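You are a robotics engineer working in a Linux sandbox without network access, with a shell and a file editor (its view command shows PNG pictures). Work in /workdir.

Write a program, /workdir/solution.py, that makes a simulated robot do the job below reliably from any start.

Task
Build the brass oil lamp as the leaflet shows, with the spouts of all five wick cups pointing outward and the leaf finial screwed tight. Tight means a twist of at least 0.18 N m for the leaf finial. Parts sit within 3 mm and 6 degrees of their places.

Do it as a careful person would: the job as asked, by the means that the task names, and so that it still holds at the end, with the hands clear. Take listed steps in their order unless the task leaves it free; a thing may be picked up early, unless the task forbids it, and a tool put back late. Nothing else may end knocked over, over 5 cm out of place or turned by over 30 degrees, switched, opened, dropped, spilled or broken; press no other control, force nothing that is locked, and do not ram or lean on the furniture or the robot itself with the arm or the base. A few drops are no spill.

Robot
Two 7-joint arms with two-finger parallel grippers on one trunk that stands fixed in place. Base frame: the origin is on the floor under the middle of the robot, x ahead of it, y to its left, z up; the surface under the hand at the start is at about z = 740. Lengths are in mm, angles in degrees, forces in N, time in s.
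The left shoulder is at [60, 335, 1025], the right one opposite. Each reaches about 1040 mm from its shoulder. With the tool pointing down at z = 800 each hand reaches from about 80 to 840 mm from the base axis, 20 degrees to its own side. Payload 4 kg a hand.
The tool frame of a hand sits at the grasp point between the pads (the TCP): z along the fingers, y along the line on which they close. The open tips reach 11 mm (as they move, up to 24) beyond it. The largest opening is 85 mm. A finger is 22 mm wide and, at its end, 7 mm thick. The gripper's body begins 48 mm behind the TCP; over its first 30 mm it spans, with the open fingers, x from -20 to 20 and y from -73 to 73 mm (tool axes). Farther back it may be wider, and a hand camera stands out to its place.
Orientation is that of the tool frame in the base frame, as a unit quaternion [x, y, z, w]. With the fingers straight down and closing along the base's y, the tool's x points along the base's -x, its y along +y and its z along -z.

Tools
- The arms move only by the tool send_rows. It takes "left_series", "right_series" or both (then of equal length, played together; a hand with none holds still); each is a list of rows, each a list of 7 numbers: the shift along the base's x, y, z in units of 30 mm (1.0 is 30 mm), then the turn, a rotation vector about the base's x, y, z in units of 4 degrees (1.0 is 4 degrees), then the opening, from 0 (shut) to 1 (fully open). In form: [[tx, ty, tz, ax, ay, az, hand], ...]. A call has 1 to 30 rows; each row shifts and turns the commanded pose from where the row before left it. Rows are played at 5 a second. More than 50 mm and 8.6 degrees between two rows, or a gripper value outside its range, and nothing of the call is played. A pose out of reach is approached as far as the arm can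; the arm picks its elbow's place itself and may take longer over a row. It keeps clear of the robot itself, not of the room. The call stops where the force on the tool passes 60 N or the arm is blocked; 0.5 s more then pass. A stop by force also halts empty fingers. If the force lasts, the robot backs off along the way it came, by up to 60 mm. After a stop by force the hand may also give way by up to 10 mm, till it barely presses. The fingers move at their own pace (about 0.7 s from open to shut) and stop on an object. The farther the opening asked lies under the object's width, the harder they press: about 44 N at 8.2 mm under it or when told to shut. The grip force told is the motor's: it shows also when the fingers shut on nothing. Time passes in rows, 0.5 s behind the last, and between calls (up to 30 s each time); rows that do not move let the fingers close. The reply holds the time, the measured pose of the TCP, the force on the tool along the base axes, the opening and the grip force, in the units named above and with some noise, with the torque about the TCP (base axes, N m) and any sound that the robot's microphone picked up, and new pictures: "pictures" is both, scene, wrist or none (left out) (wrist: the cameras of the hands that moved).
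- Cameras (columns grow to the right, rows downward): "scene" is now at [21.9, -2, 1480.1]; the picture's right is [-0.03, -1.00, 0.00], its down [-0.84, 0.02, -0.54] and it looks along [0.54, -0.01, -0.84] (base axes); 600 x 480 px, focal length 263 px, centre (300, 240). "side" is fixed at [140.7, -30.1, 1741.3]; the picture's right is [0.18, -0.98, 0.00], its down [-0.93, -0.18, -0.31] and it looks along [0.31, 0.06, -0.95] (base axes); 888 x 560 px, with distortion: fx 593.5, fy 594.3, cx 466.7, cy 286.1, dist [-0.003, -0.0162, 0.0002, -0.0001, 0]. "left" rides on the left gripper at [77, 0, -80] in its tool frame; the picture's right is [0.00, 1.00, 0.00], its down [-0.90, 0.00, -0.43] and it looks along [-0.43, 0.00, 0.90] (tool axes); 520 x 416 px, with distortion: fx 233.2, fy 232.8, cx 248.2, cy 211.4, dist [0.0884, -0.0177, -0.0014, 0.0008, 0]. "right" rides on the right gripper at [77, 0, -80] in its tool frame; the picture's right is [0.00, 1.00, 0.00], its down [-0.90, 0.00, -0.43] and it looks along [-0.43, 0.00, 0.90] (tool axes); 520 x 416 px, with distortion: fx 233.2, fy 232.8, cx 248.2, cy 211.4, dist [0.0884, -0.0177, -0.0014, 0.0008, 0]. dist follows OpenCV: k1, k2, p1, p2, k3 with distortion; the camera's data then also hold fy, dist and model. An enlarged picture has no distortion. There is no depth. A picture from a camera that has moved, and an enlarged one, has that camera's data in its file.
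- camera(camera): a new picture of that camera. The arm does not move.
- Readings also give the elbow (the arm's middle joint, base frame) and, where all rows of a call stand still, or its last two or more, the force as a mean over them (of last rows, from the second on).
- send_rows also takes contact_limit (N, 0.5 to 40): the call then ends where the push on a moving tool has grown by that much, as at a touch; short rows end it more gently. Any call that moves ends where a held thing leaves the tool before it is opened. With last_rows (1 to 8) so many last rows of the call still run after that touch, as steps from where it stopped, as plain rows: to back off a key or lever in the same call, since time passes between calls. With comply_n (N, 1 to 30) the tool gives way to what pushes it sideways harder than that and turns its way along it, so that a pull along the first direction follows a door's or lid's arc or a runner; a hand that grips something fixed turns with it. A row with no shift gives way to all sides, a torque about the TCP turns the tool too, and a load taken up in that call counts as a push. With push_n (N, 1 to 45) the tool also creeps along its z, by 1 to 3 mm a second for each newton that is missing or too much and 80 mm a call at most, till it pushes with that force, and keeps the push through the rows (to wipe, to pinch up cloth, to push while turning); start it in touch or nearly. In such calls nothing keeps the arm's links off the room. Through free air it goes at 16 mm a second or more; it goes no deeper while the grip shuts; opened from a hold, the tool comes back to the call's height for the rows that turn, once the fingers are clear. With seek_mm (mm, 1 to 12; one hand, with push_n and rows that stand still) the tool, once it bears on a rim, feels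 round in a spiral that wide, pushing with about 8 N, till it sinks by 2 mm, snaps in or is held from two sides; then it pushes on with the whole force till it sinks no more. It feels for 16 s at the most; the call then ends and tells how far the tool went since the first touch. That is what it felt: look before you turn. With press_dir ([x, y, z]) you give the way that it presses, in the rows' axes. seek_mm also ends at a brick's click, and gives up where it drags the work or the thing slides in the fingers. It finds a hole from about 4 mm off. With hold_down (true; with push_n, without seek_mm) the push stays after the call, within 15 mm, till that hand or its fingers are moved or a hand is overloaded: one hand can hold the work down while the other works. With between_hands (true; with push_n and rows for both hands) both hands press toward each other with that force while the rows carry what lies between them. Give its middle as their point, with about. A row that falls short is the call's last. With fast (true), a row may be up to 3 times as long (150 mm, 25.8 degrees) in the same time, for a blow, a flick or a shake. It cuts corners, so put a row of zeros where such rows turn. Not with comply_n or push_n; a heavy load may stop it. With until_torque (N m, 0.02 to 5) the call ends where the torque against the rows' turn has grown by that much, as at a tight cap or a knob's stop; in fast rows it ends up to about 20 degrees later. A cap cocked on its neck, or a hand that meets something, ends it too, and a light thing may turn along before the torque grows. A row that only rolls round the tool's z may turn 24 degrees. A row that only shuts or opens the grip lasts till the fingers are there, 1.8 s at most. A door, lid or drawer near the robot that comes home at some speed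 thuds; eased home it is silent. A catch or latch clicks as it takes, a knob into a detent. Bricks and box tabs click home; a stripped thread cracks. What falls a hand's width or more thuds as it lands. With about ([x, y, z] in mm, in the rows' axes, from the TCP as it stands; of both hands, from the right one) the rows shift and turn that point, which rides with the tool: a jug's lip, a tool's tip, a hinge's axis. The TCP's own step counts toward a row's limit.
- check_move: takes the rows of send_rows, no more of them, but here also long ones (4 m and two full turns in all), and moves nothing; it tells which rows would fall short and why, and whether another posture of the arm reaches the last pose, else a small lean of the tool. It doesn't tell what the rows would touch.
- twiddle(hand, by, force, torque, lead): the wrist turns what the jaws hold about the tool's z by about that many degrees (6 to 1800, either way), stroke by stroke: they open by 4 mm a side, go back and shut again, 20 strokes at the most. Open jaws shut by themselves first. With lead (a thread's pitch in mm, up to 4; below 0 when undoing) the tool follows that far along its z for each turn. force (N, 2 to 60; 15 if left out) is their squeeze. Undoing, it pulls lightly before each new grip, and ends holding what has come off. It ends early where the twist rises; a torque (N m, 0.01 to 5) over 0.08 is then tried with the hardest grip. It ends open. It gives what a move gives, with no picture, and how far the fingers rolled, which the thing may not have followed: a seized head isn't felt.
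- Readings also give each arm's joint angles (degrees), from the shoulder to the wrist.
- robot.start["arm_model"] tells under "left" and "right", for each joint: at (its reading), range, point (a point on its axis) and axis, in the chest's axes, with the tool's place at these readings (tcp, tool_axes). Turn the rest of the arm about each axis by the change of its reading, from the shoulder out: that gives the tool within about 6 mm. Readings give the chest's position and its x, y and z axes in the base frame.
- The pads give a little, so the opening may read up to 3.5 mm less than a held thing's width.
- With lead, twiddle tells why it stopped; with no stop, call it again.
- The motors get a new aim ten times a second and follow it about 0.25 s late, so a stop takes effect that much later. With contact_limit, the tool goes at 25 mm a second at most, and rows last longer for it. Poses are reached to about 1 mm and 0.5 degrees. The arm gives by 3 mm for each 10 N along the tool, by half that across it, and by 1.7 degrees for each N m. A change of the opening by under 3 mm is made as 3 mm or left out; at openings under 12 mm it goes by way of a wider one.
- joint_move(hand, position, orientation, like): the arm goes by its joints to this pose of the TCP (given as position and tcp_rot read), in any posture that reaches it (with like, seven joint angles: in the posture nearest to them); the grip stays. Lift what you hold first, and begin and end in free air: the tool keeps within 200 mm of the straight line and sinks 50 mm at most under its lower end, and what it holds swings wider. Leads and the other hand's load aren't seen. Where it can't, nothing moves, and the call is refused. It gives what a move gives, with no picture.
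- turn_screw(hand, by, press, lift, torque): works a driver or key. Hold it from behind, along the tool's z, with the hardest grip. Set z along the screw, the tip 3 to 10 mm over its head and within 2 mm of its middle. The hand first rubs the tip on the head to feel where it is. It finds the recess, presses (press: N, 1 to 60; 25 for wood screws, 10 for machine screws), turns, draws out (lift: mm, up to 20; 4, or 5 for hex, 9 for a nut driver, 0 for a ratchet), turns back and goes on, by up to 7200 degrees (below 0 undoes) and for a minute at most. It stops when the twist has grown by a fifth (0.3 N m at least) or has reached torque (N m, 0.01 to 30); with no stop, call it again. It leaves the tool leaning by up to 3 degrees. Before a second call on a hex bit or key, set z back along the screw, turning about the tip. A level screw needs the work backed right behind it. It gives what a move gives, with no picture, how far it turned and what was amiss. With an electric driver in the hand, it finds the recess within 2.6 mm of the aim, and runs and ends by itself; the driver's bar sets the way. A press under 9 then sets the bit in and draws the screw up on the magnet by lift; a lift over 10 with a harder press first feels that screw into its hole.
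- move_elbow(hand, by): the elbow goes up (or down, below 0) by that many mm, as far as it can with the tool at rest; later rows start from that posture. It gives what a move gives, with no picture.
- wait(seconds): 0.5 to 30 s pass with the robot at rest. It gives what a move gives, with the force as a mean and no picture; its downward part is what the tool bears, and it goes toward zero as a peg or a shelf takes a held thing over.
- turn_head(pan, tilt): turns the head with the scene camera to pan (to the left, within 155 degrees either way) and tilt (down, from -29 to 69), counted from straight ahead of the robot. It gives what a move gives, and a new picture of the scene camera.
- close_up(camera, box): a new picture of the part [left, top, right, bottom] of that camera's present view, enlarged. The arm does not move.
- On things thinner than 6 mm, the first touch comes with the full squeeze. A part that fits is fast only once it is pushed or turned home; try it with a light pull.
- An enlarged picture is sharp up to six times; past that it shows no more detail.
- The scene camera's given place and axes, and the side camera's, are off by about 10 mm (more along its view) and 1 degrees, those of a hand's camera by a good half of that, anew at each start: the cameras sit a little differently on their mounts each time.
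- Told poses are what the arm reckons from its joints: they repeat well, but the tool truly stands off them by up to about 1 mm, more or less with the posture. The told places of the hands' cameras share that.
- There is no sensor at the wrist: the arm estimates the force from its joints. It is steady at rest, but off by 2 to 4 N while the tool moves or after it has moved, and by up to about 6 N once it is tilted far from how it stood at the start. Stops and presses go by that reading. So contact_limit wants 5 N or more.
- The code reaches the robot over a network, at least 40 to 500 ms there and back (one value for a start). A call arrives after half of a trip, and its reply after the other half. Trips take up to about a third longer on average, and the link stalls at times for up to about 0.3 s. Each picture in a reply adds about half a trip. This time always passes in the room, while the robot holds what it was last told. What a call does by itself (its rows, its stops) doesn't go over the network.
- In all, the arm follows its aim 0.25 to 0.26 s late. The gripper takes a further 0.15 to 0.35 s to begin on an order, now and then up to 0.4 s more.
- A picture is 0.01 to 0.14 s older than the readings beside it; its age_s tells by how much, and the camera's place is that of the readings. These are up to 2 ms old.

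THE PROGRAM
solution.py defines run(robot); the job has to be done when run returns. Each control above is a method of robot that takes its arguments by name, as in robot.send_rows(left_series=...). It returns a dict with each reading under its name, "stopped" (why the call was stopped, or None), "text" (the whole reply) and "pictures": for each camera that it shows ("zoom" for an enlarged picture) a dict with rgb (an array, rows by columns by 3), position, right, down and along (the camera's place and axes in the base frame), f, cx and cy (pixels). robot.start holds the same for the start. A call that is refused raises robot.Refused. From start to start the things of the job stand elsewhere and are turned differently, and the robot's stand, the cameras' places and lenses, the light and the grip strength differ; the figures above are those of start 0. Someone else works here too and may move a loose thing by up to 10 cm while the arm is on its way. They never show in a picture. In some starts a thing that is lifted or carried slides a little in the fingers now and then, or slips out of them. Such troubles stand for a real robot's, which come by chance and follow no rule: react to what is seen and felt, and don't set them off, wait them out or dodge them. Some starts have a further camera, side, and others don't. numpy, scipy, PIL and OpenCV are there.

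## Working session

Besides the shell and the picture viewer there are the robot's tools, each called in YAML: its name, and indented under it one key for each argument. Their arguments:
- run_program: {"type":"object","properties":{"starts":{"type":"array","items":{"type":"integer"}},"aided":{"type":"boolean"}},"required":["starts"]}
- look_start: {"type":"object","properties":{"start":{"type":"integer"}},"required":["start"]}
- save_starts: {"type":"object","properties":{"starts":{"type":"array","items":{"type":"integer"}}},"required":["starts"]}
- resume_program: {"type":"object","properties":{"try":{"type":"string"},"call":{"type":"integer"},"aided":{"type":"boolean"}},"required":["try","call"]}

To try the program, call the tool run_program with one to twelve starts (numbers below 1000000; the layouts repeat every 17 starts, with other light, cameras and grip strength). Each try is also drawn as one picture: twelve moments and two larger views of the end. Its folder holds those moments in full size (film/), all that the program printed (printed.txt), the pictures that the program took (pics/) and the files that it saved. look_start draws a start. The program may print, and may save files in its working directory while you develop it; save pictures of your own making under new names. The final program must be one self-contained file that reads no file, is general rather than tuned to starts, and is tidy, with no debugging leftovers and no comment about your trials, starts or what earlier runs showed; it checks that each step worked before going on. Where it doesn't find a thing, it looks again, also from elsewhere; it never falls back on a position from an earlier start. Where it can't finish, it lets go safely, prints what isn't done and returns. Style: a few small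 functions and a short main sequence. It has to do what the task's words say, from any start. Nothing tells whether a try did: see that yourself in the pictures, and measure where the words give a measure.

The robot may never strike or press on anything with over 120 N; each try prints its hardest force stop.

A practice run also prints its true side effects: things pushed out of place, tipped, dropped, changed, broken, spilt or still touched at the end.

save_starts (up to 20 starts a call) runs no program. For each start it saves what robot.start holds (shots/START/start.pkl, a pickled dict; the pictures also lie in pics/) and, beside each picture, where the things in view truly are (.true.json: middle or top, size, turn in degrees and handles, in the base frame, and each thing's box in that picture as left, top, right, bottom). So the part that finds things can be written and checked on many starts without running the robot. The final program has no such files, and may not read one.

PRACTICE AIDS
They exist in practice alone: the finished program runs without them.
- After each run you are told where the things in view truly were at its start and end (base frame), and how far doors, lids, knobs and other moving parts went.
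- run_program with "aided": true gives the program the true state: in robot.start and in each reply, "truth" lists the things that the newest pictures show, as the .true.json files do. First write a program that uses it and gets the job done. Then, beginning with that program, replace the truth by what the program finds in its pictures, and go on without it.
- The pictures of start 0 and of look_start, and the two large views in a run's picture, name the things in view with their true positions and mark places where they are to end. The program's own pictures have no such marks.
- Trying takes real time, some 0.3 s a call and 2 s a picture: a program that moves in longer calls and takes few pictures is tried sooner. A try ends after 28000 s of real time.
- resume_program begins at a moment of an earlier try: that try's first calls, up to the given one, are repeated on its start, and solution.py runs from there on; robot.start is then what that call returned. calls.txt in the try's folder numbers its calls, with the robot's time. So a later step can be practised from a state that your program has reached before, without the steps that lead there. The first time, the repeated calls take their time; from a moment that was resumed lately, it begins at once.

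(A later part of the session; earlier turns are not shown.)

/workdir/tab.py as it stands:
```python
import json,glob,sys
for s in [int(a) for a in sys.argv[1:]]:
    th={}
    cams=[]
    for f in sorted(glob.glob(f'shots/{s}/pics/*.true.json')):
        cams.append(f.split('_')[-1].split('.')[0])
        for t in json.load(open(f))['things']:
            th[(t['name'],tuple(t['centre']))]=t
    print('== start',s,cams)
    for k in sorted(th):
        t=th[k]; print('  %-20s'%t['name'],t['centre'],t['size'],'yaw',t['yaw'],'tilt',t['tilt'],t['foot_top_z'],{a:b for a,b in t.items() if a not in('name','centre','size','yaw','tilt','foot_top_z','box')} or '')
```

View /workdir/pics/leaf.png

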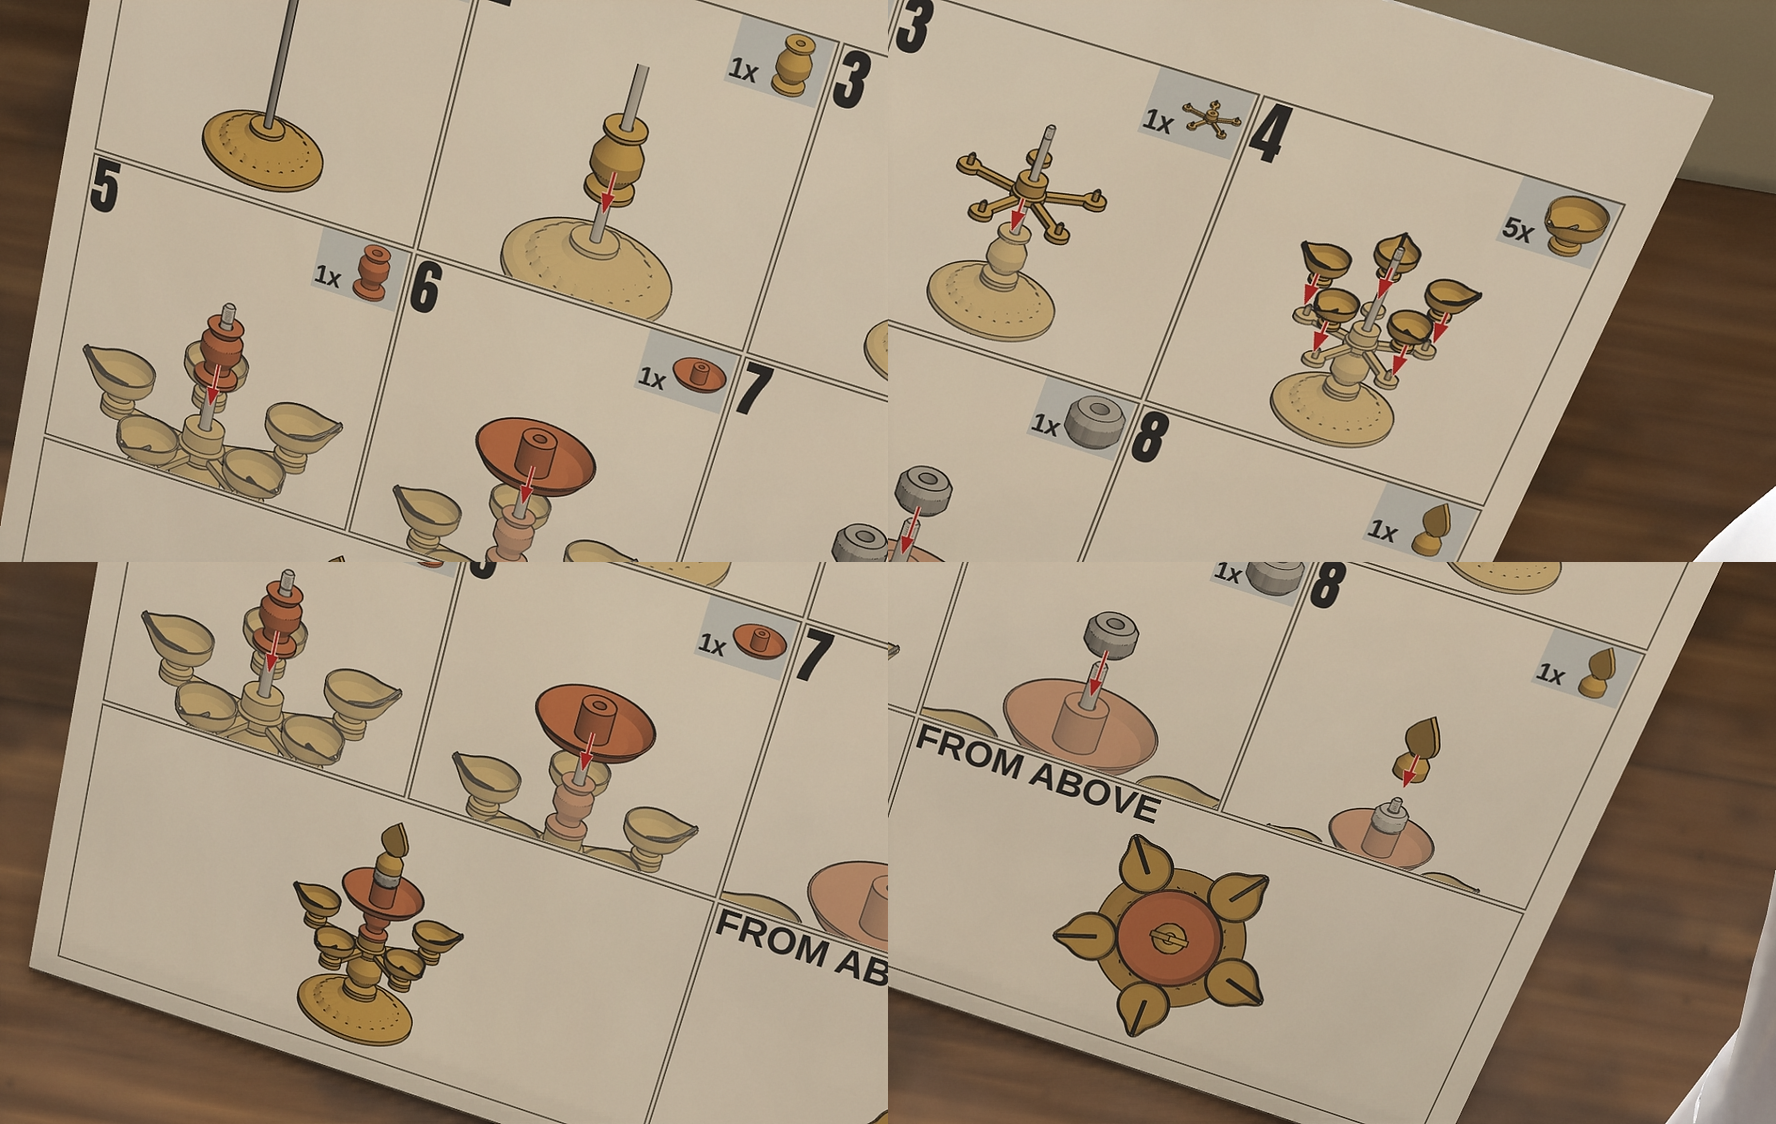

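View /workdir/pics/scenes0.png

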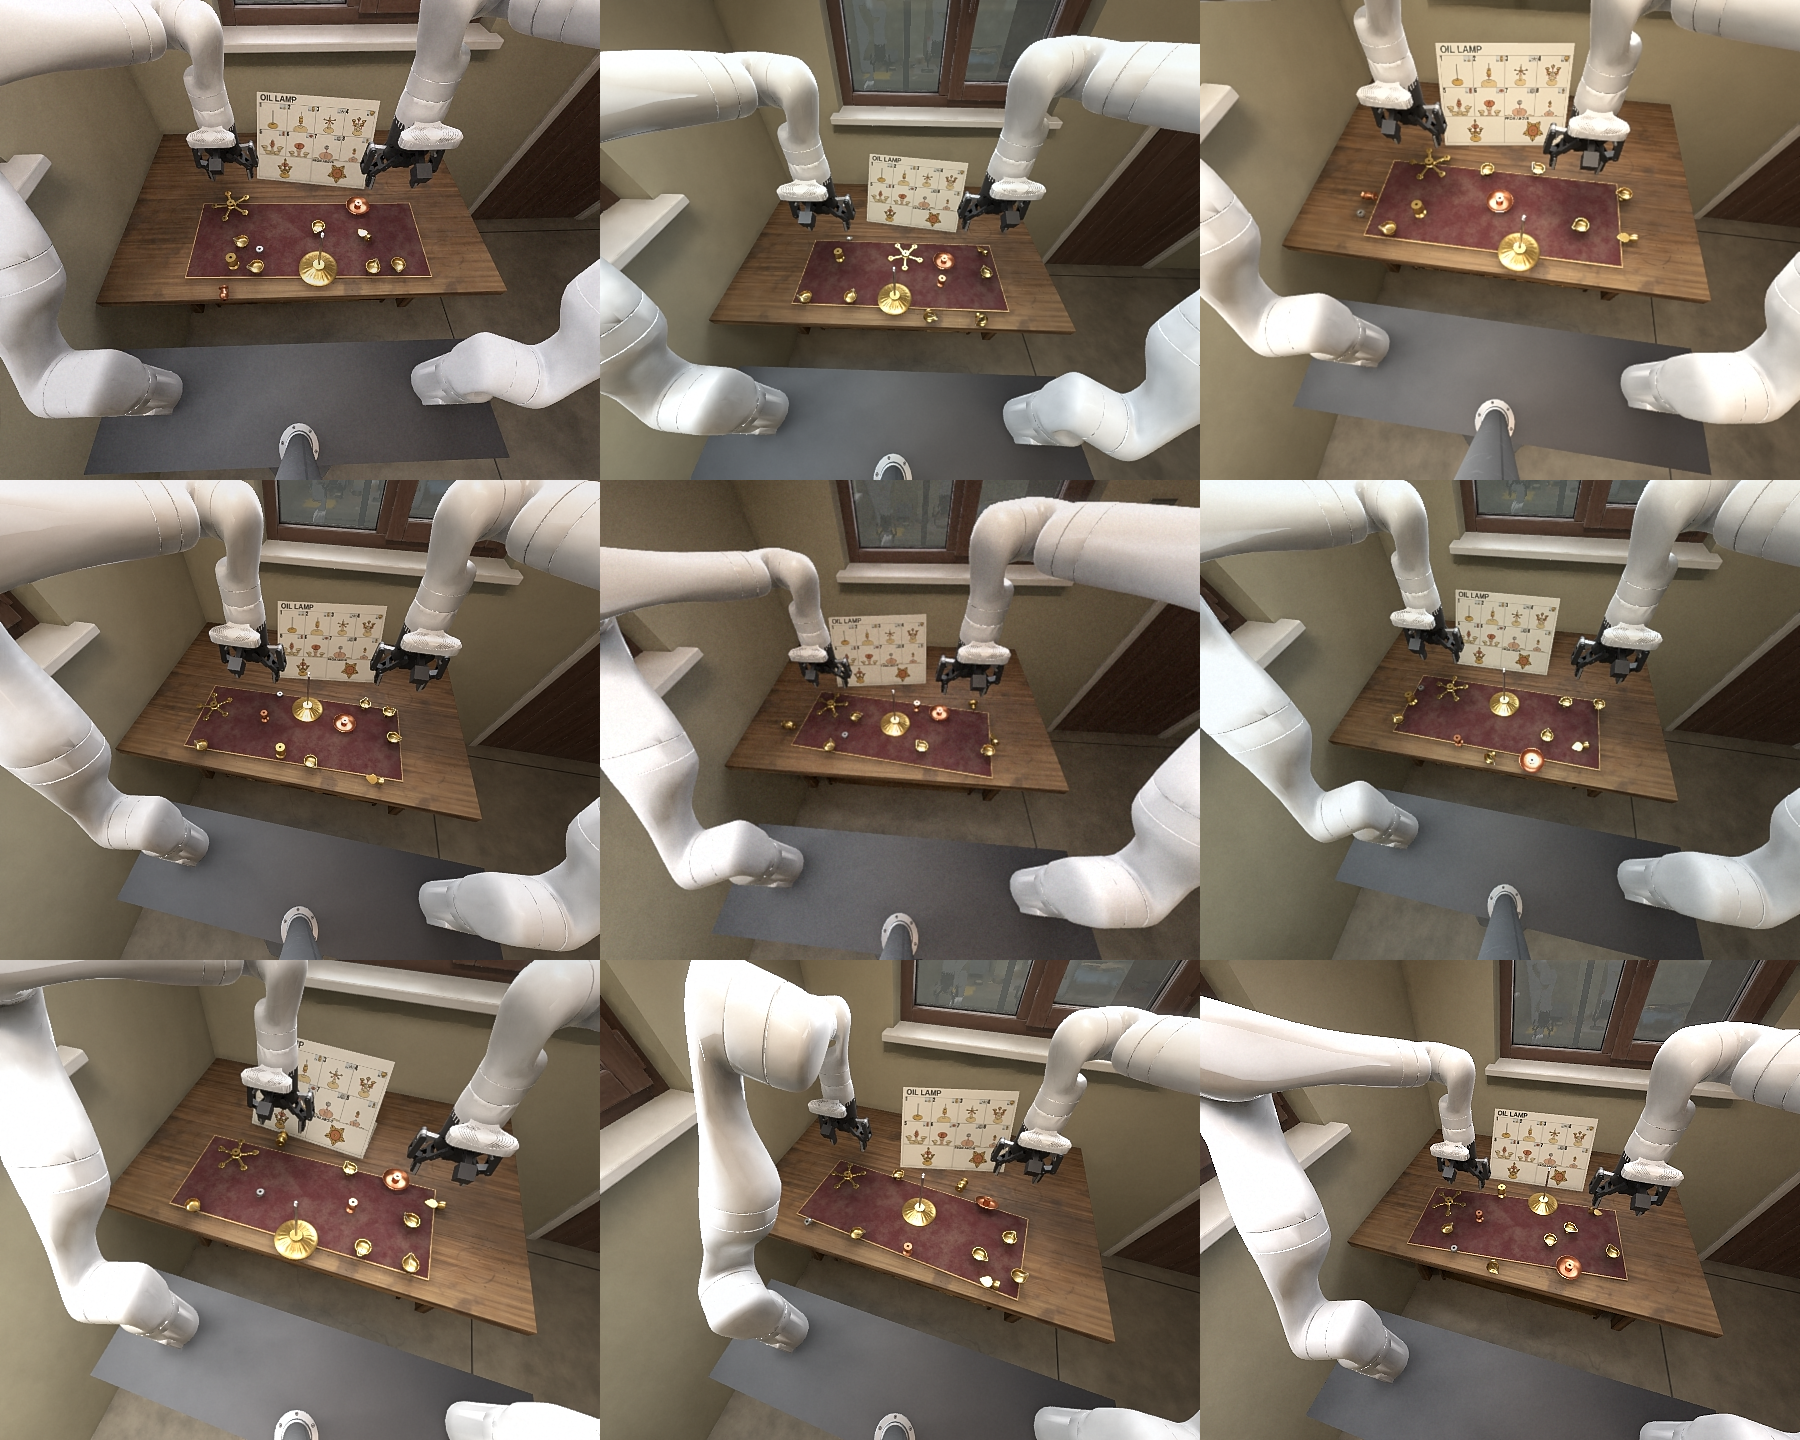

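View /workdir/pics/scenes1.png

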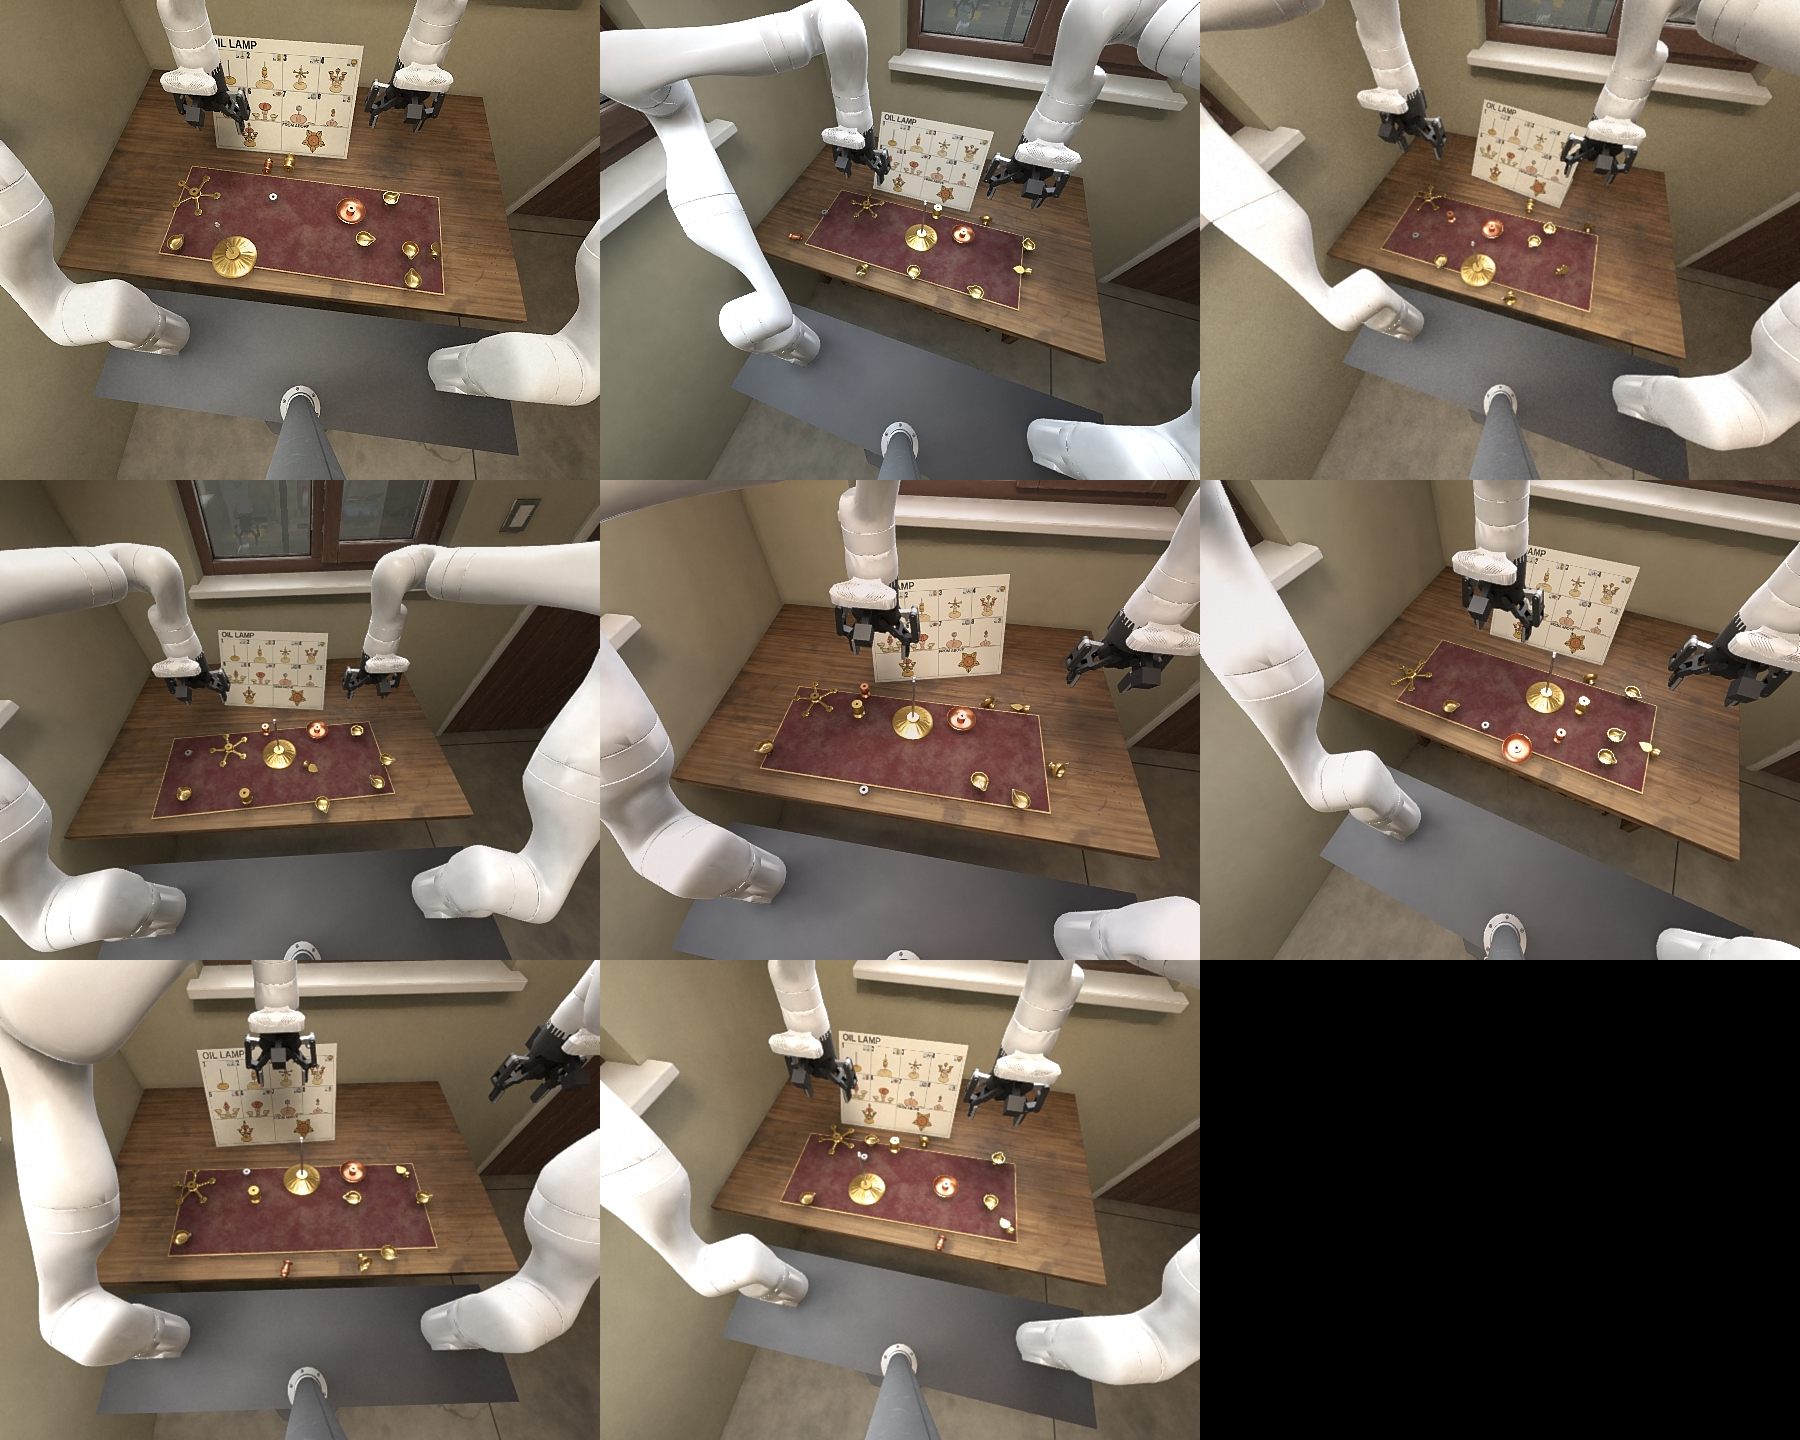

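```bash
cd /workdir
cat > dev.py <<'E'
import numpy as np, pickle
from scipy.spatial.transform import Rotation as Rot
def pose(r,h): return np.array(r[h+'_position'],float), Rot.from_quat(r[h+'_tcp_rot']).as_matrix()
def frame(yaw,tilt=0):
    """camera side toward yaw; tilt>0: wrist leans toward camera side"""
    return Rot.from_euler('ZY',[yaw,180+tilt],degrees=True).as_matrix()@np.diag([-1,-1,1.])
class D:
    def __init__(s,robot):
        s.robot=robot; s.r=robot.start; s.open={h:min(1,s.r[h+'_opening']/85) for h in('left','right')}; s.log=[]
    def rows(s,h,rows,**k):
        s.r=s.robot.send_rows(**{h+'_series':[list(map(float,x)) for x in rows]},**k); return s.r
    def go(s,h,p=None,R=None,o=None,step=40,**k):
        p0,R0=pose(s.r,h)
        p=p0 if p is None else np.array(p,float); R=R0 if R is None else R
        if o is not None: s.open[h]=o/85
        w=Rot.from_matrix(R@R0.T).as_rotvec(degrees=True)
        n=int(max(1,np.ceil(np.linalg.norm(p-p0)/step),np.ceil(np.linalg.norm(w)/8)))
        row=[*((p-p0)/n/30),*(w/n/4),s.open[h]]
        while n>0:
            m=min(n,30); s.rows(h,[row]*m,**k); n-=m
            if s.r['stopped']: print('STOP',s.r['stopped']); break
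        return s.r
    def jgo(s,h,p,R,like=None):
        k={} if like is None else {'like':list(map(float,like))}
        s.r=s.robot.joint_move(hand=h,position=list(map(float,p)),orientation=Rot.from_matrix(R).as_quat().tolist(),**k); return s.r
    def show(s,h,tag=''):
        r=s.r; print(tag,h,r['t'],r[h+'_position'],r[h+'_tcp_rot'],'F',r[h+'_ft_force'],'T',r[h+'_wrist_torque'],'o',r[h+'_opening'],r[h+'_gripper_force'],'j',r[h+'_joint angles'],r['stopped'])
E
cat > solution.py <<'E'
import sys,os,time; sys.path.insert(0,'/workdir')
print(os.getcwd())
from dev import *
def run(robot):
    d=D(robot); h='left'
    print(frame(180).round(2), frame(180,30).round(2))
    t=time.time()
    d.go(h,[450,150,1000],frame(180)); d.show(h); print(time.time()-t)
    print(d.r['text'])
    d.rows(h,[[0,0,0,0,0,0,1]]); d.show(h)
    for a in (90,-90,170,-170):
        r=robot.check_move(left_series=[[0,0,0,0,0,a/4,1]]); print(a,r['text'],list(r.keys()))
    r=robot.check_move(left_series=[[0,-5,0,0,0,0,1],[0,-10,0,0,0,0,1],[0,-10,0,0,0,0,1]]); print(r)
    for y in (210,240,270,300,330,0,30,60,90,120):
        d.go(h,None,frame(y)); d.show(h,y)
    t=time.time()
    r=robot.camera(camera='left'); print(time.time()-t, r['text'], list(r.keys()))
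    r=robot.close_up(camera='left',box=[130,104,390,312]); print(time.time()-t, {k:v for k,v in r['pictures']['zoom'].items() if k!='rgb'},r['truth'])
    r=robot.close_up(camera='left',box=[0,0,520,416]); print(time.time()-t,{k:v for k,v in r['pictures']['zoom'].items() if k!='rgb'})
    r=robot.close_up(camera='left',box=[0,0,130,104]); print(time.time()-t,{k:v for k,v in r['pictures']['zoom'].items() if k!='rgb'})
    r=robot.close_up(camera='left',box=[200,100,260,200]); print(time.time()-t,{k:(v if k!='rgb' else v.shape) for k,v in r['pictures']['zoom'].items()})
E
```

```text
(no output)
```

run_program:
  starts: [0]
  aided: true

```text
start 0: the program ran to its end; ended at 21 s after 22 calls; force stops 0; side effects: none; picture: runs/004_start0/film.png
truly, at the start (base frame, mm): oil lamp foot middle [382.0, -72.0, 847.0], turned 154.0 degrees; tall baluster middle [403.0, 192.0, 775.0], turned -131.0 degrees; five-armed bracket middle [646.0, 231.0, 760.0], turned -179.0 degrees; short baluster middle [307.0, 211.0, 753.0], turned -75.0 degrees; copper drip saucer middle [625.0, -230.0, 763.0], turned -6.0 degrees; fluted bead middle [451.0, 112.0, 758.0], turned 35.0 degrees; spouted wick cup middle [382.0, 121.0, 765.0], turned -176.0 degrees; spouted wick cup middle [523.0, -78.0, 765.0], turned -115.0 degrees; spouted wick cup middle [374.0, -314.0, 765.0], turned -102.0 degrees; spouted wick cup middle [375.0, -239.0, 765.0], turned 56.0 degrees; spouted wick cup middle [476.0, 174.0, 765.0], turned 160.0 degrees; leaf finial middle [501.0, -233.0, 759.0], turned 118.0 degrees; red felt board middle [503.0, -45.0, 745.0], turned -91.0 degrees; leaflet middle [851.0, -81.0, 873.0], turned -99.0 degrees
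truly, at the end (base frame, mm): oil lamp foot middle [382.0, -72.0, 847.0], turned 154.0 degrees; tall baluster middle [403.0, 192.0, 775.0], turned -131.0 degrees; five-armed bracket middle [646.0, 231.0, 760.0], turned -179.0 degrees; short baluster middle [307.0, 211.0, 753.0], turned -75.0 degrees; copper drip saucer middle [625.0, -230.0, 763.0], turned -6.0 degrees; fluted bead middle [451.0, 112.0, 758.0], turned 35.0 degrees; spouted wick cup middle [382.0, 121.0, 765.0], turned -176.0 degrees; spouted wick cup middle [523.0, -78.0, 765.0], turned -115.0 degrees; spouted wick cup middle [374.0, -314.0, 765.0], turned -102.0 degrees; spouted wick cup middle [375.0, -239.0, 765.0], turned 56.0 degrees; spouted wick cup middle [476.0, 174.0, 765.0], turned 160.0 degrees; leaf finial middle [501.0, -233.0, 759.0], turned 118.0 degrees; red felt board middle [503.0, -45.0, 745.0], turned -91.0 degrees
tre': [403.0, 192.0, 775.0], 'size': [35.0, 35.0, 50.0], 'yaw': -131.0, 'tilt': 0, 'foot_top_z': [750.0, 800.0]}, {'name': 'five-armed bracket', 'centre': [646.0, 231.0, 760.0], 'size': [140.0, 134.0, 20.0], 'yaw': -179.0, 'tilt': 0, 'foot_top_z': [750.0, 770.0]}, {'name': 'short baluster', 'centre': [307.0, 211.0, 753.0], 'size': [29.0, 29.0, 40.0], 'yaw': -75.0, 'tilt': 92, 'foot_top_z': [733.0, 772.0]}, {'name': 'copper drip saucer', 'centre': [625.0, -230.0, 763.0], 'size': [84.0, 80.0, 26.0], 'yaw': -6.0, 'tilt': 0, 'foot_top_z': [750.0, 776.0]}, {'name': 'fluted bead', 'centre': [451.0, 112.0, 758.0], 'size': [27.0, 27.0, 16.0], 'yaw': 35.0, 'tilt': 0, 'foot_top_z': [750.0, 766.0]}, {'name': 'spouted wick cup', 'centre': [382.0, 121.0, 765.0], 'size': [42.0, 50.0, 30.0], 'yaw': -176.0, 'tilt': 0, 'foot_top_z': [750.0, 780.0]}, {'name': 'spouted wick cup', 'centre':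 [523.0, -78.0, 765.0], 'size': [42.0, 50.0, 30.0], 'yaw': -115.0, 'tilt': 0, 'foot_top_z': [750.0, 780.0]}, {'name': 'spouted wick cup', 'centre': [374.0, -314.0, 765.0], 'size': [42.0, 50.0, 30.0], 'yaw': -102.0, 'tilt': 0, 'foot_top_z': [750.0, 780.0]}, {'name': 'spouted wick cup', 'centre': [375.0, -239.0, 765.0], 'size': [42.0, 50.0, 30.0], 'yaw': 56.0, 'tilt': 0, 'foot_top_z': [750.0, 780.0]}, {'name': 'spouted wick cup', 'centre': [476.0, 174.0, 765.0], 'size': [42.0, 50.0, 30.0], 'yaw': 160.0, 'tilt': 0, 'foot_top_z': [750.0, 780.0]}, {'name': 'leaf finial', 'centre': [501.0, -233.0, 759.0], 'size': [31.0, 26.0, 56.0], 'yaw': 118.0, 'tilt': 103, 'foot_top_z': [740.0, 777.0]}, {'name': 'red felt board', 'centre': [503.0, -45.0, 745.0], 'size': [760.0, 300.0, 10.0], 'yaw': -91.0, 'tilt': 0, 'foot_top_z': [740.0, 750.0]}]
1.4791514873504639 {'position': array([ 412.2,  216.7, 1080.1]), 'right': array([ 0.8686,  0.4954, -0.0049]), 'down': array([ 0.4492, -0.7834,  0.4296]), 'along': array([ 0.209 , -0.3755, -0.903 ]), 'f': 246.3, 'cx': 252.9, 'cy': 211.0, 'age_s': 0.07}
1.9194085597991943 {'position': array([ 412.2,  216.7, 1080.1]), 'right': array([ 0.8686,  0.4954, -0.005 ]), 'down': array([ 0.4492, -0.7834,  0.4296]), 'along': array([ 0.2089, -0.3754, -0.903 ]), 'f': 989.1, 'cx': 983.2, 'cy': 838.8, 'age_s': 0.087}
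2.358985424041748 {'position': array([ 412.2,  216.7, 1080. ]), 'right': array([ 0.8687,  0.4954, -0.005 ]), 'down': array([ 0.4492, -0.7834,  0.4295]), 'along': array([ 0.2088, -0.3754, -0.9031]), 'f': 993.9, 'cx': 337.2, 'cy': 465.7, 'age_s': 0.07, 'rgb': (417, 520, 3)}
```

```bash
cd /workdir; d=$(ls -d runs/* | tail -1); cut -c1-700 $d/printed.txt; ls $d/pics
```

```text
/workdir/runs/004_start0
[[-1.  0. -0.]
 [ 0.  1.  0.]
 [ 0.  0. -1.]] [[-0.87  0.    0.5 ]
 [ 0.    1.   -0.  ]
 [-0.5   0.   -0.87]]
 left 1.2 [450.2, 150.3, 1000.3] [0.0, 1.0, 0.0, 0.001] F [0.7, -1.4, 1.1] T [0.22, 0.07, 0.03] o 85.1 0.1 j [-2.0, 23.4, -38.3, 91.3, 15.2, 70.5, 140.9] None
0.605663537979126
t: 1.2
left_position: [450.2, 150.3, 1000.3]
left_tcp_rot: [0.0, 1.0, 0.0, 0.001]
left_ft_force: [0.7, -1.4, 1.1]
left_wrist_torque: [0.22, 0.07, 0.03]
left_opening: 85.1
left_gripper_force: 0.1
left_joint angles: [-2.0, 23.4, -38.3, 91.3, 15.2, 70.5, 140.9]
left_elbow: [223.0, 342.0, 1412.9]
right_position: [409.5, -209.3, 1089.5]
right_tcp_rot: [0.0, 1.0, 0.0, 0.0]
right_ft_force: [-0.8, -1.2, -0.4]
right_wrist_torque: [0.15, -0.06, 0.0]
right_opening: 85.1
right_gripper_force: 0.0
right_joint angles: [-21.9, 13.3, -51.4, 88.6, 10.4, 83.1, 150.0]
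right_elbow: [142.0, -370.9, 1435.2]
left joints allow a turn about the tool's z of: [80.0, -360.0]
chest position: [0.1, 0.1, 1024.8]
chest axes: [[1.0, 0.0, 0.0], [0.0, 1.0, 0.0], [0.0, 0.0, 1.0]]
head pan, tilt: [-1.5, 57.2]
 left 2.2 [450.2, 150.4, 1000.1] [0.0, 1.0, 0.0, 0.0] F [0.9, -1.6, 1.1] T [0.25, 0.08, 0.05] o 85.1 0.0 j [-2.0, 23.4, -38.3, 91.3, 15.2, 70.6, 140.9] None
90 every row is in reach ['stopped', 'text', 'every row is in reach', 'truth', 'pictures']
-90 left hand would fall short: row 1 (row 1: joint 6, 7 at its end (1 is at the shoulder); short by 1.0 mm and 6.0 degrees; another posture of the arm reaches the last pose) ['stopped', 'text', 'left hand would fall short', 'truth', 'pictures']
170 every row is in reach ['stopped', 'text', 'every row is in reach', 'truth', 'pictures']
-170 left hand would fall short: row 1 (row 1: joint 6, 7 at its end (1 is at the shoulder); short by 2.0 mm and 85.0 degrees; another posture of the arm reaches the last pose) ['stopped', 'text', 'left hand would fall short', 'truth', 'pictures']
{'stopped': None, 'text': 'left hand would fall short: row 2, 3 (row 2: the arm would meet the other arm; short by 173.0 mm and 0.0 degrees; no clear posture reaches the last pose from here)', 'left hand would fall short': 'row 2, 3 (row 2: the arm would meet the other arm; short by 173.0 mm and 0.0 degrees; no clear posture reaches the last pose from here)', 'truth': [{'name': 'oil lamp foot', 'centre': [382.0, -72.0, 847.0], 'size': [120.0, 120.0, 194.0], 'yaw': 154.0, 'tilt': 0, 'foot_top_z': [750.0, 944.0]}, {'name': 'tall baluster', 'centre': [403.0, 192.0, 775.0], 'size': [35.0, 35.0, 50.0], 'yaw': -131.0, 'tilt': 0, 'foot_top_z': [750.0, 800.0]}, {'name': 'five-armed bracket', 'centre
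210 left 5.0 [450.2, 149.5, 999.8] [-0.261, 0.965, 0.0, 0.0] F [0.4, -0.2, 1.1] T [-0.01, 0.02, 0.02] o 85.1 0.1 j [2.6, 22.1, -31.4, 91.3, 12.1, 70.0, 113.6] None
240 left 6.6 [450.2, 150.0, 999.6] [-0.499, 0.867, 0.0, -0.001] F [0.1, -0.4, 0.3] T [0.09, -0.01, -0.07] o 85.1 0.0 j [6.7, 21.2, -25.0, 91.4, 9.2, 69.7, 86.7] None
270 left 8.1 [450.3, 150.0, 1000.6] [-0.706, 0.708, -0.001, 0.001] F [1.0, 1.1, 0.6] T [-0.04, 0.19, -0.1] o 85.1 0.2 j [11.1, 20.2, -18.7, 91.7, 6.8, 69.2, 58.9] None
300 left 9.6 [450.4, 150.1, 999.7] [0.866, -0.499, -0.001, 0.002] F [0.3, -0.2, -0.1] T [-0.01, 0.09, -0.08] o 85.1 0.0 j [15.3, 19.7, -12.7, 91.8, 4.4, 69.1, 31.1] None
330 left 11.2 [450.1, 149.8, 1000.2] [0.966, -0.258, -0.003, -0.001] F [0.1, -1.6, 0.1] T [0.24, -0.13, 0.04] o 85.1 0.1 j [19.7, 19.4, -6.9, 91.7, 2.5, 69.3, 2.9] None
0 left 12.7 [450.3, 150.1, 1000.4] [1.0, -0.002, 0.001, -0.001] F [-0.2, 0.3, -0.2] T [-0.19, -0.04, -0.02] o 85.1 0.1 j [23.8, 18.9, -1.2, 92.2, 0.6, 68.8, -24.9] None
30 left 14.2 [450.1, 149.7, 1000.5] [0.965, 0.262, 0.001, 0.001] F [0.7, -0.3, 0.2] T [-0.03, 0.1, -0.01] o 85.1 0.1 j [28.0, 18.7, 4.5, 92.4, -1.5, 68.8, -53.6] None
60 left 15.8 [449.9, 149.7, 1000.0] [0.867, 0.499, -0.002, -0.002] F [0.8, -0.4, 0.7] T [-0.04, 0.02, 0.03] o 85.1 0.1 j [31.9, 19.0, 10.0, 92.2, -3.6, 69.3, -81.0] None
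90 left 17.4 [449.6, 149.6, 999.5] [0.706, 0.708, 0.002, 0.003] F [-1.1, -0.1, 0.5] T [-0.07, -0.16, 0.02] o 85.1 0.1 j [36.4, 18.7, 15.9, 93.1, -5.3, 68.5, -109.6] None
120 left 18.9 [449.8, 149.8, 999.7] [0.501, 0.866, -0.001, -0.002] F [0.3, -0.7, -0.8] T [0.11, 0.0, -0.05] o 85.1 0.1 j [40.2, 19.4, 21.6, 92.7, -7.7, 69.6, -136.9] None
0.5597727298736572 taken ['stopped', 'text', 'taken', 'truth', 'pictures']
1.0237727165222168 {'position': array([ 412.2,  216.7, 1080.1]), 'right': array([ 0.8686,  0.4955, -0.005 ]), 'down': array([ 0.4493, -0.7833,  0.4296]), 'along': array([ 0.209 , -0.3754, -0.903 ]), 'f': 474.8, 'cx': 237.8, 'cy': 214.8, 'age_s': 0.096} [{'name': 'oil lamp foot', 'centre': [382.0, -72.0, 847.0], 'size': [120.0, 120.0, 194.0], 'yaw': 154.0, 'tilt': 0, 'foot_top_z': [750.0, 944.0]}, {'name': 'tall baluster', 'centre': [403.0, 192.0, 775.0], 'size': [35.0, 35.0, 50.0], 'yaw': -131.0, 'tilt': 0, 'foot_top_z': [750.0, 800.0]}, {'name': 'five-armed bracket', 'centre': [646.0, 231.0, 760.0], 'size': [140.0, 134.0, 20.0], 'yaw': -179.0, 'tilt': 0, 'foot_top_z': [750.0, 770.0]}, {'nam
1.4791514873504639 {'position': array([ 412.2,  216.7, 1080.1]), 'right': array([ 0.8686,  0.4954, -0.0049]), 'down': array([ 0.4492, -0.7834,  0.4296]), 'along': array([ 0.209 , -0.3755, -0.903 ]), 'f': 246.3, 'cx': 252.9, 'cy': 211.0, 'age_s': 0.07}
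1.9194085597991943 {'position': array([ 412.2,  216.7, 1080.1]), 'right': array([ 0.8686,  0.4954, -0.005 ]), 'down': array([ 0.4492, -0.7834,  0.4296]), 'along': array([ 0.2089, -0.3754, -0.903 ]), 'f': 989.1, 'cx': 983.2, 'cy': 838.8, 'age_s': 0.087}
2.358985424041748 {'position': array([ 412.2,  216.7, 1080. ]), 'right': array([ 0.8687,  0.4954, -0.005 ]), 'down': array([ 0.4492, -0.7834,  0.4295]), 'along': array([ 0.2088, -0.3754, -0.9031]), 'f': 993.9, 'cx': 337.2, 'cy': 465.7, 'age_s': 0.07, 'rgb': (417, 520, 3)}
000_left.json
000_left.png
000_right.json
000_right.png
000_scene.json
000_scene.png
000_side.json
000_side.png
021_left.json
021_left.png
022_zoom.json
022_zoom.png
023_zoom.json
023_zoom.png
024_zoom.json
024_zoom.png
025_zoom.json
025_zoom.png
```

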